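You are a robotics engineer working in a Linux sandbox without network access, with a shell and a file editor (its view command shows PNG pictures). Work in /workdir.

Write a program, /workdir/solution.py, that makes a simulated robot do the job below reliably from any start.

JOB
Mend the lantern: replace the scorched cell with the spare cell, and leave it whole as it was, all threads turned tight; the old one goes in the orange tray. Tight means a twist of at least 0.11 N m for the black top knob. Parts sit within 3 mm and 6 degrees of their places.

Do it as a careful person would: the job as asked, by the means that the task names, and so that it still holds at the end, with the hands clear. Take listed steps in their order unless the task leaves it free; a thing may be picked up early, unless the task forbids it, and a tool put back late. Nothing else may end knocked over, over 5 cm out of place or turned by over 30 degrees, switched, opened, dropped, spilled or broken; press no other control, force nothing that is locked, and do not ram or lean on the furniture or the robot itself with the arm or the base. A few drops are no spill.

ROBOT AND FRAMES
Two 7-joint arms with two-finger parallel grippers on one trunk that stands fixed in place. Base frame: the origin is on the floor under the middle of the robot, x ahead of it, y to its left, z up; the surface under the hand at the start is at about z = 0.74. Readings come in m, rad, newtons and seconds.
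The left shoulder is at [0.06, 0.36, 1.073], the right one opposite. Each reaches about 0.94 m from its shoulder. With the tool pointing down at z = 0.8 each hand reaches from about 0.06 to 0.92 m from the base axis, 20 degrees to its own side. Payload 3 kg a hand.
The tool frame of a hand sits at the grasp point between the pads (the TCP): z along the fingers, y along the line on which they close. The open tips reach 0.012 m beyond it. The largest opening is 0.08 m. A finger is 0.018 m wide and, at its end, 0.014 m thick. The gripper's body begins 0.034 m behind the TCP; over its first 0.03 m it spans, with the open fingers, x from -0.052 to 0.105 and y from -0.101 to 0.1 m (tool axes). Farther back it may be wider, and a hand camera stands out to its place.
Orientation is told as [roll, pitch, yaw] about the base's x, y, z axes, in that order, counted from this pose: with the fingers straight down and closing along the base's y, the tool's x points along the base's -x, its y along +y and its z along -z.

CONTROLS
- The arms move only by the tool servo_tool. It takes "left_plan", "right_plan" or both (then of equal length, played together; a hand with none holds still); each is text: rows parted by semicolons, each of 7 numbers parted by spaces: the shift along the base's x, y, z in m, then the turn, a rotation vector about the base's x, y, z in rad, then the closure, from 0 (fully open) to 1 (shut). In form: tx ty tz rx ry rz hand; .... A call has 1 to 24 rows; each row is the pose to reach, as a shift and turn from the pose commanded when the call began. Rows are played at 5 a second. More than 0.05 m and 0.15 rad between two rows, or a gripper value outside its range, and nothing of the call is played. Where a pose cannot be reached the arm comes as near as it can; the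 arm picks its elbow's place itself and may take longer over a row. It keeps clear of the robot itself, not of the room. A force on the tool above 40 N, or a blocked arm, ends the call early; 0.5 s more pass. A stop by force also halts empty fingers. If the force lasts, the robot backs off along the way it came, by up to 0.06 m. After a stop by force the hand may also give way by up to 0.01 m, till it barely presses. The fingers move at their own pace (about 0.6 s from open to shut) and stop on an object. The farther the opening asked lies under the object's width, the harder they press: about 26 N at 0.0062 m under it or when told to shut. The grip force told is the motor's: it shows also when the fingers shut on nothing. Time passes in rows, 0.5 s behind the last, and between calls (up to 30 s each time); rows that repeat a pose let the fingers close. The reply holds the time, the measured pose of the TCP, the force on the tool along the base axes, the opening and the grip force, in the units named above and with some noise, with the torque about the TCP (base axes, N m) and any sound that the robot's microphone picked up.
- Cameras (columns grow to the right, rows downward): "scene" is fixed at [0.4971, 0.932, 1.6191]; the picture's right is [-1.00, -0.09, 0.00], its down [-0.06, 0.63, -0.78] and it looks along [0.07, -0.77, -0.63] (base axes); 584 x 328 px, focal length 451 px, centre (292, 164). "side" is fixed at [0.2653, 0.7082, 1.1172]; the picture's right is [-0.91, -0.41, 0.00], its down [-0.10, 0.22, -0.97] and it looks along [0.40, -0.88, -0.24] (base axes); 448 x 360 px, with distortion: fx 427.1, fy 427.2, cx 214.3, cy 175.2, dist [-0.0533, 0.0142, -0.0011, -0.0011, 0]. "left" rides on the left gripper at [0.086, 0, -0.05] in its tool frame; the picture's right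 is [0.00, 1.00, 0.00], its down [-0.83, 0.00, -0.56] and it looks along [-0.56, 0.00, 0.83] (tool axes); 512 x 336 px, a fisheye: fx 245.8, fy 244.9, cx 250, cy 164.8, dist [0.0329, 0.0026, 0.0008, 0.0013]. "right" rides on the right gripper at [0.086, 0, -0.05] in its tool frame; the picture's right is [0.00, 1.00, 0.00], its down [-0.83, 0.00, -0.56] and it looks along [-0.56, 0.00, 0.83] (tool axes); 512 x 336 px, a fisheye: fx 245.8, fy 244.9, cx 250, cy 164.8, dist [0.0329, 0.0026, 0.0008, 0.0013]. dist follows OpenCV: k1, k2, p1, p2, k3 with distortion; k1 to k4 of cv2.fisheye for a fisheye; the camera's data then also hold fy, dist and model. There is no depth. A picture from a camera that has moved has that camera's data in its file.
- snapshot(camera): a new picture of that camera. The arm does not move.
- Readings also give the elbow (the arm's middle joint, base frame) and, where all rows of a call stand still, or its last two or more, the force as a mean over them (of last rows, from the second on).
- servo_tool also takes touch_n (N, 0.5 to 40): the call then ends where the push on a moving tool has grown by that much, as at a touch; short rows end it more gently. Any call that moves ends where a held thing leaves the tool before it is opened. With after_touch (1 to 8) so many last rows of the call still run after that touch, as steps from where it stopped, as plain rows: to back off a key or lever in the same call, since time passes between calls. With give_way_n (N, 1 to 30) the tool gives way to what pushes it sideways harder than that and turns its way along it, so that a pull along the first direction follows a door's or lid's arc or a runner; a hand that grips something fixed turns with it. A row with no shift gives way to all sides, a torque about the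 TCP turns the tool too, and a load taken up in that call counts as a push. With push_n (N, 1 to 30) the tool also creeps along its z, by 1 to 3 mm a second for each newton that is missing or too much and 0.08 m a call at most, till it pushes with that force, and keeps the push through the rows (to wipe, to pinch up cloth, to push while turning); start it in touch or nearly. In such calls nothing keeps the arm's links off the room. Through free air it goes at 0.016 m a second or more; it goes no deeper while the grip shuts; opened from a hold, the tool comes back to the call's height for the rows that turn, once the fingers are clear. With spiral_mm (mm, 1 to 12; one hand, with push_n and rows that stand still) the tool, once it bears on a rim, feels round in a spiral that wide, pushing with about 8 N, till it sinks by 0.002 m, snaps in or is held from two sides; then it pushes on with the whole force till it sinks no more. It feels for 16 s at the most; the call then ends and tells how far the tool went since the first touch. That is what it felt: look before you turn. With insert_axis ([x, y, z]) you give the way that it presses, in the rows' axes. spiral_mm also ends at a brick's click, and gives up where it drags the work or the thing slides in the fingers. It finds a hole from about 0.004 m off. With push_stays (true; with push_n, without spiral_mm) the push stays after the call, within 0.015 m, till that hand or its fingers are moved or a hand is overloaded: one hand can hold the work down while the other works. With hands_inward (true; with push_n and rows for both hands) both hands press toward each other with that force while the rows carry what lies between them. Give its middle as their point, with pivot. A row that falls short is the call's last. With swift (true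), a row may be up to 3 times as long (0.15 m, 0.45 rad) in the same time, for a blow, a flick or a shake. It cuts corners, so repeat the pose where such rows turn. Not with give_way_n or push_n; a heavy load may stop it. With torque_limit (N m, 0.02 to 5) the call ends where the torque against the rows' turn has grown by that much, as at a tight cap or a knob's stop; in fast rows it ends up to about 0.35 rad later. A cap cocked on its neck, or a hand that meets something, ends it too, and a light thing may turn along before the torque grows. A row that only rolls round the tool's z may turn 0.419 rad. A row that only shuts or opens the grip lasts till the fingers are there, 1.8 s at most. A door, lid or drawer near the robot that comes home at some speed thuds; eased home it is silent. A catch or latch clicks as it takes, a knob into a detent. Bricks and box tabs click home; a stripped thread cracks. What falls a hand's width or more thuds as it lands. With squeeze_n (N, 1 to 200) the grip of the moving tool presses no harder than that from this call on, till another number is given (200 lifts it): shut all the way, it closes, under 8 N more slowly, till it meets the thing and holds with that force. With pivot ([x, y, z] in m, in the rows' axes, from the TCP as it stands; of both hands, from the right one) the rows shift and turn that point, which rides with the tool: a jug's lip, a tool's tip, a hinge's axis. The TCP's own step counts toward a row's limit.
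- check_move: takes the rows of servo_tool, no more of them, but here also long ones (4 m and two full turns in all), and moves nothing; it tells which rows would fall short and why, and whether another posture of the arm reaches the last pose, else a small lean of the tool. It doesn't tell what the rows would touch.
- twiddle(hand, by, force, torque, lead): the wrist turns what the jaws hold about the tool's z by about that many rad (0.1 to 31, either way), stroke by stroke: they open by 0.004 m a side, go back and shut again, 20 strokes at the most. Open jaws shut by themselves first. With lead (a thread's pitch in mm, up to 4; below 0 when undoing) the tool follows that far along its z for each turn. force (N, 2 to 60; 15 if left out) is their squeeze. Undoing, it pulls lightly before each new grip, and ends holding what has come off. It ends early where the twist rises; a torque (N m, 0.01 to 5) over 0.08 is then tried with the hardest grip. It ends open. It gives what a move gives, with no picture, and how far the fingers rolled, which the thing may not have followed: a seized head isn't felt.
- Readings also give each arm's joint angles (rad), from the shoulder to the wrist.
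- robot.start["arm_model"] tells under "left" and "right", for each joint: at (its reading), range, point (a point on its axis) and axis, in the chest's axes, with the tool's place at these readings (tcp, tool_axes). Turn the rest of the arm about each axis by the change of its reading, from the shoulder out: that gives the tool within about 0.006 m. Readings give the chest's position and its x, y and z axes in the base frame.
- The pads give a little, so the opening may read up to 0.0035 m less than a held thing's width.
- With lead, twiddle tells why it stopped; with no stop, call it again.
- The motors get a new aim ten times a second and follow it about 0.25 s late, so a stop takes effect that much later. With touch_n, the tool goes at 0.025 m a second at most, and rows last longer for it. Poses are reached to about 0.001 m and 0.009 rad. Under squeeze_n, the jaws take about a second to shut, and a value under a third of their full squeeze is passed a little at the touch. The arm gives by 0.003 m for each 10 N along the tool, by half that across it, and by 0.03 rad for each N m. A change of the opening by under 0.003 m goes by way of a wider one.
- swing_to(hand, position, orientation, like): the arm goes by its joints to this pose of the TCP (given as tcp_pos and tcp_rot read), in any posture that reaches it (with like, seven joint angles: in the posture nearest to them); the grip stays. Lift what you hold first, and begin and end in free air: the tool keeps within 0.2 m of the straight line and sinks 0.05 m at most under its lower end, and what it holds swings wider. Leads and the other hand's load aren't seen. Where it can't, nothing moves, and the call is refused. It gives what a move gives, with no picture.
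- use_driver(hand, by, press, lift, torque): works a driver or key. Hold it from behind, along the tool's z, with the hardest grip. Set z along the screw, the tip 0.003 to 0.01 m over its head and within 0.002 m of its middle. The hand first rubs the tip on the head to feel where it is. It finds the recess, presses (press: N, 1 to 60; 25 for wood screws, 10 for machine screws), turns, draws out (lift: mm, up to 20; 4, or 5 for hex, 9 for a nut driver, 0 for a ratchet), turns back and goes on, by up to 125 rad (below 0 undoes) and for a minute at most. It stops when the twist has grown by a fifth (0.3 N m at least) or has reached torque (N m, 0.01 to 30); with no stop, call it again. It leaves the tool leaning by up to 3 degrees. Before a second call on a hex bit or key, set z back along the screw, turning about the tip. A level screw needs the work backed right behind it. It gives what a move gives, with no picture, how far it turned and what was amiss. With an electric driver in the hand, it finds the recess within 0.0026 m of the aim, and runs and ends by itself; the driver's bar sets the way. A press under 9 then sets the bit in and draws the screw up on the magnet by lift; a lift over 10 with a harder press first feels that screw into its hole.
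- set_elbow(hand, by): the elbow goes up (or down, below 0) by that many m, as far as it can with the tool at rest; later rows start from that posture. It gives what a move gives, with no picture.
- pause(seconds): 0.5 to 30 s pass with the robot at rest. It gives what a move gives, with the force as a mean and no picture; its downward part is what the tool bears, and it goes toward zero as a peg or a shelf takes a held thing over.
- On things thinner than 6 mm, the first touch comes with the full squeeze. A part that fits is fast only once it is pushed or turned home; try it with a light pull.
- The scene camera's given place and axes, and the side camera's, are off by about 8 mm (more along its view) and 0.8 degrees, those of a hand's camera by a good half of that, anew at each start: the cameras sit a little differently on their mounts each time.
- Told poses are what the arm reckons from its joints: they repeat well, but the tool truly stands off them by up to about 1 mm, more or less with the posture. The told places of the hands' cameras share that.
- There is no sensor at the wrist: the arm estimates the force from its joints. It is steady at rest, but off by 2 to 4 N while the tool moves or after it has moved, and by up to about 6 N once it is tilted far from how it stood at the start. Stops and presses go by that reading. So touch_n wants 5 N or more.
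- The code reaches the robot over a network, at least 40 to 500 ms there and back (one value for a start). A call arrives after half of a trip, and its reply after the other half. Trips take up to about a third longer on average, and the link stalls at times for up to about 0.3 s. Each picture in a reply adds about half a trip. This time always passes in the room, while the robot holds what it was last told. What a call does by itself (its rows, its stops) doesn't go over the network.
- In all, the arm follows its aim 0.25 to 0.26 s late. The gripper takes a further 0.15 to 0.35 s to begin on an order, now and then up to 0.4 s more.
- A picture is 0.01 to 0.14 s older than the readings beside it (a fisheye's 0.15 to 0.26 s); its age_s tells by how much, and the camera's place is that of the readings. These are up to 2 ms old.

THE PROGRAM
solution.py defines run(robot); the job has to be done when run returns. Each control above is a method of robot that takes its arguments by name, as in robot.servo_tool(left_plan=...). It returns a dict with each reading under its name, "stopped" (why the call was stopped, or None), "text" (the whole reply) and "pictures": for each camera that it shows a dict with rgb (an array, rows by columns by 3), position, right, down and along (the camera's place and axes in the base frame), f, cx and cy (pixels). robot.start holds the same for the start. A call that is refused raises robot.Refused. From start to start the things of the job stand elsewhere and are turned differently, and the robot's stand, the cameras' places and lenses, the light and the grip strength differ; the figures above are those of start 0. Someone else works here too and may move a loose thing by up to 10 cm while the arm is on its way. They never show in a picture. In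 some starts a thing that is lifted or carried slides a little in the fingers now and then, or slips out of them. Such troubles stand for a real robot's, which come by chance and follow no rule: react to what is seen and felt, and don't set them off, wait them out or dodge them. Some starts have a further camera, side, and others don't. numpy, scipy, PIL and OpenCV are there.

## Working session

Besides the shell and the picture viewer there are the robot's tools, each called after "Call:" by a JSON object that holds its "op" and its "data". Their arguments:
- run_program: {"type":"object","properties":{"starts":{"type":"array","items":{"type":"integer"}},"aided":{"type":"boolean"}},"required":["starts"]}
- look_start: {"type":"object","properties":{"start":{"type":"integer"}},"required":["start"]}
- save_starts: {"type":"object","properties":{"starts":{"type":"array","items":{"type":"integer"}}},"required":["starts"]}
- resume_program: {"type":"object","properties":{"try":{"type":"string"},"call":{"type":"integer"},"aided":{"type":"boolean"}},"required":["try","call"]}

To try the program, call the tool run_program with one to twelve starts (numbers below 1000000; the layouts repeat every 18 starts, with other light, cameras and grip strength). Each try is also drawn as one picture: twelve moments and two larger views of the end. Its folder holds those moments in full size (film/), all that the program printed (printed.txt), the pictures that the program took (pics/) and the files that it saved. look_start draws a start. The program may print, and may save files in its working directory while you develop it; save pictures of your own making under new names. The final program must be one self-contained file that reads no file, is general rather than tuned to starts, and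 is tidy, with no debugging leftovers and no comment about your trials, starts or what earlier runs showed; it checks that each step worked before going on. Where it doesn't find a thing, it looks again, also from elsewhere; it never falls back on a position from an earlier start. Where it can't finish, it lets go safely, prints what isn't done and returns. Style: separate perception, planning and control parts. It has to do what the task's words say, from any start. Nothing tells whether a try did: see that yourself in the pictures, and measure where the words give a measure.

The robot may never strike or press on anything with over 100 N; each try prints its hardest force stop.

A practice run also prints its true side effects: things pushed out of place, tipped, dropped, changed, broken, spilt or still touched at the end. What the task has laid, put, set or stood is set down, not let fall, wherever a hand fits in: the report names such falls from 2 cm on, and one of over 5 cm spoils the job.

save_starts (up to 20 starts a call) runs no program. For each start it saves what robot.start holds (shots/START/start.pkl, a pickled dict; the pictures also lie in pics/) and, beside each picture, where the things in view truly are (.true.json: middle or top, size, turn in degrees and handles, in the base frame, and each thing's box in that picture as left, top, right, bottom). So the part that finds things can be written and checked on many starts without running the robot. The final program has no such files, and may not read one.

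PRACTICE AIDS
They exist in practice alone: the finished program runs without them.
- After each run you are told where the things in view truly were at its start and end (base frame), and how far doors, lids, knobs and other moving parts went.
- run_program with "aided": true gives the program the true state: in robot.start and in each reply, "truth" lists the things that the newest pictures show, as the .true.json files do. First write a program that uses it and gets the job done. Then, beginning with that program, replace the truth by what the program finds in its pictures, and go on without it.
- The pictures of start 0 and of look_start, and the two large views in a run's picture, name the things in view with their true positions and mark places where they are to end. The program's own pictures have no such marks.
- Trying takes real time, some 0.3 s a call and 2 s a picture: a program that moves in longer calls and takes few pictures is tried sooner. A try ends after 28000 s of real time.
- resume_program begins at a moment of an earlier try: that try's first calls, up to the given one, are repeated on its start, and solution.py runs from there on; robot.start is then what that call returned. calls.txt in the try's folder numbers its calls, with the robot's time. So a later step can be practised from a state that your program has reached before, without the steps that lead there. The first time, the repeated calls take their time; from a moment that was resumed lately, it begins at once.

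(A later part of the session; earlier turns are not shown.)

Call:
{"op": "run_program", "data": {"starts": [101,104,107,112,113,114,115,116,117,119,122,137], "aided": true}}

```text
start 101: the program ran to its end; ended at 830 s after 631 calls; force stops 0; side effects: none; picture: runs/033_start101/film.png
truly, at the start (base frame, m): green lantern foot middle [0.668, -0.003, 0.806], turned -93.0 degrees; spare cell middle [0.718, -0.109, 0.772], turned -9.0 degrees; lantern hood middle [0.667, -0.029, 0.809], turned -93.0 degrees; black top knob middle [0.667, -0.029, 0.874], turned -93.0 degrees; scrap top [0.83, 0.174, 0.744], turned -90.0 degrees; spare cell stand middle [0.73, -0.276, 0.752], turned -90.0 degrees; lantern leaflet middle [0.927, -0.131, 0.873], turned -86.0 degrees
truly, at the end (base frame, m): green lantern foot middle [0.669, -0.003, 0.806], turned -92.0 degrees; lantern hood middle [0.668, -0.028, 0.809], turned -91.0 degrees; black top knob middle [0.668, -0.029, 0.874], turned 31.0 degrees; scorched cell middle [0.836, 0.173, 0.753], turned 77.0 degrees; scrap top [0.83, 0.174, 0.744], turned -90.0 degrees
t768 The knob is tight: it took about 0.21 N m.
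t830 The lantern is mended.

start 104: the program ran to its end; ended at 959 s after 705 calls; force stops 0; side effects: none; picture: runs/033_start104/film.png
truly, at the start (base frame, m): green lantern foot middle [0.658, -0.155, 0.806], turned -27.0 degrees; spare cell middle [0.554, -0.297, 0.772], turned -169.0 degrees; lantern hood middle [0.681, -0.166, 0.809], turned -27.0 degrees; black top knob middle [0.681, -0.166, 0.874], turned -27.0 degrees; scrap top [0.83, 0.074, 0.744], turned -90.0 degrees; spare cell stand middle [0.73, -0.376, 0.752], turned -90.0 degrees
truly, at the end (base frame, m): green lantern foot middle [0.659, -0.155, 0.806], turned -28.0 degrees; spare cell middle [0.674, -0.182, 0.786], turned -55.0 degrees; lantern hood middle [0.681, -0.168, 0.809], turned 173.0 degrees; black top knob middle [0.682, -0.167, 0.874], turned 111.0 degrees; scorched cell middle [0.831, 0.074, 0.753], turned 99.0 degrees; scrap top [0.83, 0.074, 0.744], turned -90.0 degrees; copper link middle [0.505, 0.65, 0.745], turned -90.0 degrees; black terminal lug middle [0.58, 0.654, 0.76], turned -90.0 degrees
t480 Trouble: the hood has slipped out of the fingers.
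t526 Trouble: the hood has slipped out of the fingers.
t903 The knob is tight: it took about 0.24 N m.
t959 The lantern is mended.

start 107: the program ran to its end; ended at 788 s after 563 calls; force stops 0; side effects: none; picture: runs/033_start107/film.png
truly, at the start (base frame, m): green lantern foot middle [0.706, -0.175, 0.806], turned -69.0 degrees; spare cell middle [0.779, -0.284, 0.772], turned 62.0 degrees; lantern hood middle [0.715, -0.199, 0.809], turned -69.0 degrees; black top knob middle [0.715, -0.199, 0.874], turned -69.0 degrees; scrap top [0.83, 0.074, 0.744], turned -90.0 degrees; spare cell stand middle [0.73, -0.376, 0.752], turned -90.0 degrees; orange tray middle [0.83, 0.074, 0.754], turned -90.0 degrees
truly, at the end (base frame, m): green lantern foot middle [0.706, -0.175, 0.806], turned -69.0 degrees; spare cell middle [0.699, -0.206, 0.786], turned 31.0 degrees; lantern hood middle [0.715, -0.201, 0.809], turned -69.0 degrees; black top knob middle [0.715, -0.2, 0.874], turned 8.0 degrees; scorched cell middle [0.835, 0.074, 0.753], turned 99.0 degrees; scrap top [0.83, 0.074, 0.744], turned -90.0 degrees; copper link middle [0.505, 0.65, 0.745], turned -90.0 degrees; black terminal lug middle [0.58, 0.654, 0.76], turned -90.0 degrees
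t737 The knob is tight: it took about 0.19 N m.
t788 The lantern is mended.

start 112: the program ran to its end; ended at 929 s after 626 calls; force stops 0; side effects: none; picture: runs/033_start112/film.png
truly, at the start (base frame, m): green lantern foot middle [0.693, -0.132, 0.806], turned -113.0 degrees; spare cell middle [0.805, -0.141, 0.772], turned 96.0 degrees; lantern hood middle [0.683, -0.156, 0.809], turned -113.0 degrees; black top knob middle [0.683, -0.156, 0.874], turned -113.0 degrees; scrap top [0.83, 0.174, 0.744], turned -90.0 degrees; spare cell stand middle [0.73, -0.276, 0.752], turned -90.0 degrees
truly, at the end (base frame, m): green lantern foot middle [0.692, -0.133, 0.806], turned -113.0 degrees; spare cell middle [0.667, -0.15, 0.786], turned 116.0 degrees; lantern hood middle [0.681, -0.156, 0.809], turned -114.0 degrees; black top knob middle [0.682, -0.156, 0.874], turned -43.0 degrees; scorched cell middle [0.836, 0.172, 0.753], turned 76.0 degrees; scrap top [0.83, 0.174, 0.744], turned -90.0 degrees
t863 The knob is tight: it took about 0.32 N m.
t929 The lantern is mended.

start 113: the program ran to its end; ended at 899 s after 557 calls; force stops 0; side effects: none; picture: runs/033_start113/film.png
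truly, at the start (base frame, m): green lantern foot middle [0.724, -0.094, 0.806], turned -141.0 degrees; spare cell middle [0.748, -0.474, 0.772], turned 117.0 degrees; lantern hood middle [0.704, -0.11, 0.809], turned -141.0 degrees; black top knob middle [0.704, -0.11, 0.874], turned -141.0 degrees; scrap top [0.83, 0.074, 0.744], turned -90.0 degrees; orange tray middle [0.83, 0.074, 0.754], turned -90.0 degrees; spare cell stand middle [0.73, -0.376, 0.752], turned -90.0 degrees
truly, at the end (base frame, m): green lantern foot middle [0.725, -0.093, 0.806], turned -141.0 degrees; spare cell middle [0.694, -0.097, 0.786], turned 30.0 degrees; lantern hood middle [0.704, -0.11, 0.809], turned -143.0 degrees; black top knob middle [0.704, -0.11, 0.874], turned -68.0 degrees; scorched cell middle [0.834, 0.077, 0.753], turned 100.0 degrees; scrap top [0.83, 0.074, 0.744], turned -90.0 degrees; copper link middle [0.505, 0.65, 0.745], turned -90.0 degrees; black terminal lug middle [0.58, 0.654, 0.76], turned -90.0 degrees
t831 The knob is tight: it took about 0.27 N m.
t899 The lantern is mended.

start 114: the program ran to its end; ended at 871 s after 538 calls; force stops 0; side effects: none; picture: runs/033_start114/film.png
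truly, at the start (base frame, m): green lantern foot middle [0.699, -0.035, 0.806], turned -169.0 degrees; spare cell middle [0.659, -0.384, 0.772], turned 90.0 degrees; lantern hood middle [0.673, -0.04, 0.809], turned -169.0 degrees; black top knob middle [0.673, -0.04, 0.874], turned -169.0 degrees; scrap top [0.83, 0.124, 0.744], turned -90.0 degrees; spare cell stand middle [0.73, -0.326, 0.752], turned -90.0 degrees
truly, at the end (base frame, m): green lantern foot middle [0.701, -0.025, 0.806], turned -178.0 degrees; purple cell middle [0.661, -0.035, 0.786], turned -177.0 degrees; purple cell middle [0.691, -0.034, 0.786], turned -177.0 degrees; spare cell middle [0.599, -0.18, 0.772], turned 11.0 degrees; white lamp deck middle [0.579, 0.12, 0.757], turned -161.0 degrees; lantern hood middle [0.688, -0.212, 0.795], turned 167.0 degrees; black top knob middle [0.52, 0.041, 0.75], turned -26.0 degrees; scorched cell middle [0.83, 0.123, 0.753], turned 93.0 degrees; scrap top [0.83, 0.124, 0.744], turned -90.0 degrees
t260 Trouble: the hood has slipped out of the fingers.
t530 Trouble: the right arm has no way there.
t580 Trouble: the right arm has no way there.
t626 Trouble: the right arm has no way there.
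t669 Trouble: the right arm has no way there.
t713 Trouble: the right arm has no way there.
t758 Trouble: the right arm has no way there.
t801 Trouble: the right arm has no way there.
t846 Trouble: the right arm has no way there.
t870 Not done: put the spare cell in; put the lamp deck back; put the hood back; screw the knob tight; leave the lantern as it stood; check the work.

start 115: the program ran to its end; ended at 1120 s after 639 calls; force stops 0; side effects: none; picture: runs/033_start115/film.png
truly, at the start (base frame, m): green lantern foot middle [0.761, -0.098, 0.806], turned -104.0 degrees; spare cell middle [0.757, -0.262, 0.772], turned 178.0 degrees; lantern hood middle [0.755, -0.123, 0.809], turned -104.0 degrees; black top knob middle [0.755, -0.123, 0.874], turned -104.0 degrees; scrap top [0.83, 0.074, 0.744], turned -90.0 degrees; spare cell stand middle [0.73, -0.376, 0.752], turned -90.0 degrees; orange tray middle [0.83, 0.074, 0.754], turned -90.0 degrees
truly, at the end (base frame, m): green lantern foot middle [0.762, -0.098, 0.806], turned -104.0 degrees; spare cell middle [0.739, -0.119, 0.786], turned 158.0 degrees; lantern hood middle [0.755, -0.123, 0.809], turned -11.0 degrees; black top knob middle [0.756, -0.123, 0.874], turned 13.0 degrees; scorched cell middle [0.834, 0.074, 0.753], turned 99.0 degrees; scrap top [0.83, 0.074, 0.744], turned -90.0 degrees; copper link middle [0.505, 0.65, 0.745], turned -90.0 degrees; black terminal lug middle [0.58, 0.654, 0.76], turned -90.0 degrees
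t610 Trouble: the hood has slipped out of the fingers.
t1026 The knob is tight: it took about 0.27 N m.
t1119 The lantern is mended.

start 116: the program ran to its end; ended at 905 s after 570 calls; force stops 0; side effects: none; picture: runs/033_start116/film.png
truly, at the start (base frame, m): green lantern foot middle [0.764, -0.18, 0.806], turned -76.0 degrees; spare cell middle [0.758, -0.308, 0.772], turned -165.0 degrees; lantern hood middle [0.77, -0.205, 0.809], turned -76.0 degrees; black top knob middle [0.77, -0.205, 0.874], turned -76.0 degrees; scrap top [0.83, 0.024, 0.744], turned -90.0 degrees
truly, at the end (base frame, m): green lantern foot middle [0.764, -0.18, 0.806], turned -76.0 degrees; spare cell middle [0.753, -0.209, 0.786], turned -170.0 degrees; lantern hood middle [0.77, -0.205, 0.809], turned -77.0 degrees; black top knob middle [0.77, -0.206, 0.874], turned 72.0 degrees; scorched cell middle [0.833, 0.024, 0.753], turned 77.0 degrees; scrap top [0.83, 0.024, 0.744], turned -90.0 degrees; copper link middle [0.505, 0.6, 0.745], turned -90.0 degrees; black terminal lug middle [0.58, 0.604, 0.76], turned -90.0 degrees
t834 The knob is tight: it took about 0.17 N m.
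t905 The lantern is mended.

start 117: the program ran to its end; ended at 764 s after 577 calls; force stops 0; side effects: none; picture: runs/033_start117/film.png
truly, at the start (base frame, m): green lantern foot middle [0.792, -0.139, 0.806], turned -59.0 degrees; spare cell middle [0.823, -0.388, 0.772], turned 135.0 degrees; lantern hood middle [0.805, -0.161, 0.809], turned -59.0 degrees; black top knob middle [0.805, -0.161, 0.874], turned -59.0 degrees; scrap top [0.83, 0.074, 0.744], turned -90.0 degrees; spare cell stand middle [0.73, -0.376, 0.752], turned -90.0 degrees; orange tray middle [0.83, 0.074, 0.754], turned -90.0 degrees; lantern leaflet middle [0.988, -0.307, 0.873], turned -90.0 degrees
truly, at the end (base frame, m): green lantern foot middle [0.79, -0.14, 0.806], turned -60.0 degrees; spare cell middle [0.788, -0.17, 0.786], turned 107.0 degrees; lantern hood middle [0.803, -0.162, 0.809], turned -60.0 degrees; black top knob middle [0.803, -0.162, 0.874], turned 74.0 degrees; scorched cell middle [0.833, 0.076, 0.753], turned 99.0 degrees; scrap top [0.83, 0.074, 0.744], turned -90.0 degrees; copper link middle [0.505, 0.65, 0.745], turned -90.0 degrees; black terminal lug middle [0.58, 0.654, 0.76], turned -90.0 degrees
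t714 The knob is tight: it took about 0.21 N m.
t764 The lantern is mended.

start 119: the program ran to its end; ended at 877 s after 592 calls; force stops 0; side effects: none; picture: runs/033_start119/film.png
truly, at the start (base frame, m): green lantern foot middle [0.668, -0.003, 0.806], turned -93.0 degrees; spare cell middle [0.718, -0.109, 0.772], turned -9.0 degrees; lantern hood middle [0.667, -0.029, 0.809], turned -93.0 degrees; black top knob middle [0.667, -0.029, 0.874], turned -93.0 degrees; scrap top [0.83, 0.174, 0.744], turned -90.0 degrees; spare cell stand middle [0.73, -0.276, 0.752], turned -90.0 degrees; orange tray middle [0.83, 0.174, 0.754], turned -90.0 degrees
truly, at the end (base frame, m): green lantern foot middle [0.67, -0.004, 0.806], turned -93.0 degrees; lantern hood middle [0.669, -0.03, 0.809], turned -93.0 degrees; black top knob middle [0.668, -0.029, 0.874], turned 49.0 degrees; scorched cell middle [0.835, 0.172, 0.753], turned 76.0 degrees; scrap top [0.83, 0.174, 0.744], turned -90.0 degrees
t812 The knob is tight: it took about 0.22 N m.
t877 The lantern is mended.

start 122: the program ran to its end; ended at 935 s after 576 calls; force stops 0; side effects: none; picture: runs/033_start122/film.png
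truly, at the start (base frame, m): green lantern foot middle [0.658, -0.155, 0.806], turned -27.0 degrees; spare cell middle [0.555, -0.297, 0.772], turned -169.0 degrees; lantern hood middle [0.681, -0.166, 0.809], turned -27.0 degrees; black top knob middle [0.681, -0.166, 0.874], turned -27.0 degrees; scrap top [0.83, 0.074, 0.744], turned -90.0 degrees; spare cell stand middle [0.73, -0.376, 0.752], turned -90.0 degrees
truly, at the end (base frame, m): green lantern foot middle [0.658, -0.155, 0.806], turned -28.0 degrees; spare cell middle [0.674, -0.181, 0.786], turned -54.0 degrees; lantern hood middle [0.682, -0.166, 0.809], turned -29.0 degrees; black top knob middle [0.681, -0.167, 0.874], turned 116.0 degrees; scorched cell middle [0.833, 0.075, 0.753], turned 99.0 degrees; scrap top [0.83, 0.074, 0.744], turned -90.0 degrees; copper link middle [0.505, 0.65, 0.745], turned -90.0 degrees; black terminal lug middle [0.58, 0.654, 0.76], turned -90.0 degrees
t877 The knob is tight: it took about 0.19 N m.
t935 The lantern is mended.

start 137: the program ran to its end; ended at 1181 s after 650 calls; force stops 0; side effects: none; picture: runs/033_start137/film.png
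truly, at the start (base frame, m): green lantern foot middle [0.668, -0.003, 0.806], turned -93.0 degrees; spare cell middle [0.718, -0.109, 0.772], turned -9.0 degrees; lantern hood middle [0.667, -0.029, 0.809], turned -93.0 degrees; black top knob middle [0.667, -0.029, 0.874], turned -93.0 degrees; scrap top [0.83, 0.174, 0.744], turned -90.0 degrees; spare cell stand middle [0.73, -0.276, 0.752], turned -90.0 degrees; lantern leaflet middle [0.927, -0.131, 0.873], turned -86.0 degrees; orange tray middle [0.83, 0.174, 0.754], turned -90.0 degrees
truly, at the end (base frame, m): green lantern foot middle [0.667, -0.004, 0.806], turned -94.0 degrees; lantern hood middle [0.666, -0.029, 0.809], turned 4.0 degrees; black top knob middle [0.666, -0.03, 0.874], turned -27.0 degrees; scorched cell middle [0.833, 0.172, 0.753], turned 76.0 degrees; scrap top [0.83, 0.174, 0.744], turned -90.0 degrees
t706 Trouble: the hood has slipped out of the fingers.
t1101 The knob is tight: it took about 0.24 N m.
t1180 The lantern is mended.
```

```bash
cd /workdir && cp solution_032.py solution.py; OMP_NUM_THREADS=1 python dev/t13.py runs/033_start* | cut -c1-260; grep -h QMAX runs/033_*/log.txt; grep FORCE runs/033_*/log.txt | cut -c1-220 | head
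```

```text
runs/033_start101 engage rel 168.0 total 2204 (6.15 turns = 2214) model undone -0.13 -71:-0.07 -63:0.03 -56:-0.00 -47:-0.03 -39:0.01 -30:0.03 -23:0.20 -16:0.29 -12:0.30* -10:0.13* -10:0.14*
runs/033_start104 engage rel 179.0 total 2200 (6.15 turns = 2214) model undone -0.07 -60:0.11 -52:-0.06 -44:-0.05 -36:0.03 -31:0.06* -25:0.10* -22:0.19 -22:0.16 -15:0.23 -15:0.28* -14:0.33* -14:0.11*
runs/033_start107 engage rel 116.0 total 2199 (6.15 turns = 2214) model undone -0.07 -65:-0.01 -57:0.09 -49:0.17 -40:-0.07 -33:0.07 -25:0.12 -23:-0.06* -19:0.14 -19:0.20 -17:0.21* -15:0.33*
runs/033_start112 engage rel 123.0 total 2213 (6.15 turns = 2214) model undone -0.33 -76:-0.04 -68:-0.01 -60:0.04 -52:-0.02 -43:0.08 -35:0.11 -26:0.19 -18:0.20 -12:0.26 -6:0.51* -1:0.25* -1:0.36
runs/033_start113 engage rel 120.0 total 2207 (6.15 turns = 2214) model undone 0.01 -61:0.10 -53:0.01 -44:0.04 -36:0.14 -29:0.09 -22:0.16 -15:0.32 -9:0.24 -8:0.27* -8:0.21* -7:0.23*
t830 c631 QMAX [1.32 1.01 0.86 2.56 1.13 1.61 2.96 0.46]
t959 c705 QMAX [1.59 1.35 1.37 2.56 1.65 1.49 2.58 0.48]
t788 c563 QMAX [0.73 1.38 0.73 2.56 0.74 1.52 2.66 0.42]
t929 c626 QMAX [1.09 1.12 0.98 2.56 1.13 1.62 2.89 0.44]
t899 c557 QMAX [1.33 1.4  0.97 2.56 0.95 1.61 2.82 0.48]
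t870 c538 QMAX [1.35 1.05 0.98 2.59 1.42 1.6  2.94 0.58]
t1119 c639 QMAX [0.78 1.43 0.89 2.56 2.03 1.61 2.98 0.38]
t905 c570 QMAX [0.58 1.33 0.72 2.61 1.06 1.6  2.51 0.44]
t764 c577 QMAX [0.62 1.4  0.63 2.56 0.94 1.59 2.64 0.47]
t877 c592 QMAX [1.26 1.07 0.78 2.56 0.99 1.61 2.62 0.41]
t935 c576 QMAX [1.35 1.37 1.07 2.55 1.04 1.49 2.64 0.46]
t1180 c650 QMAX [1.36 1.02 0.75 2.56 1.19 1.62 3.15 0.43]Traceback (most recent call last):
  File "/workdir/dev/t13.py", line 5, in <module>
    i0=max(i for i,l in enumerate(L) if 'insert knob' in l)
ValueError: max() iterable argument is empty
```

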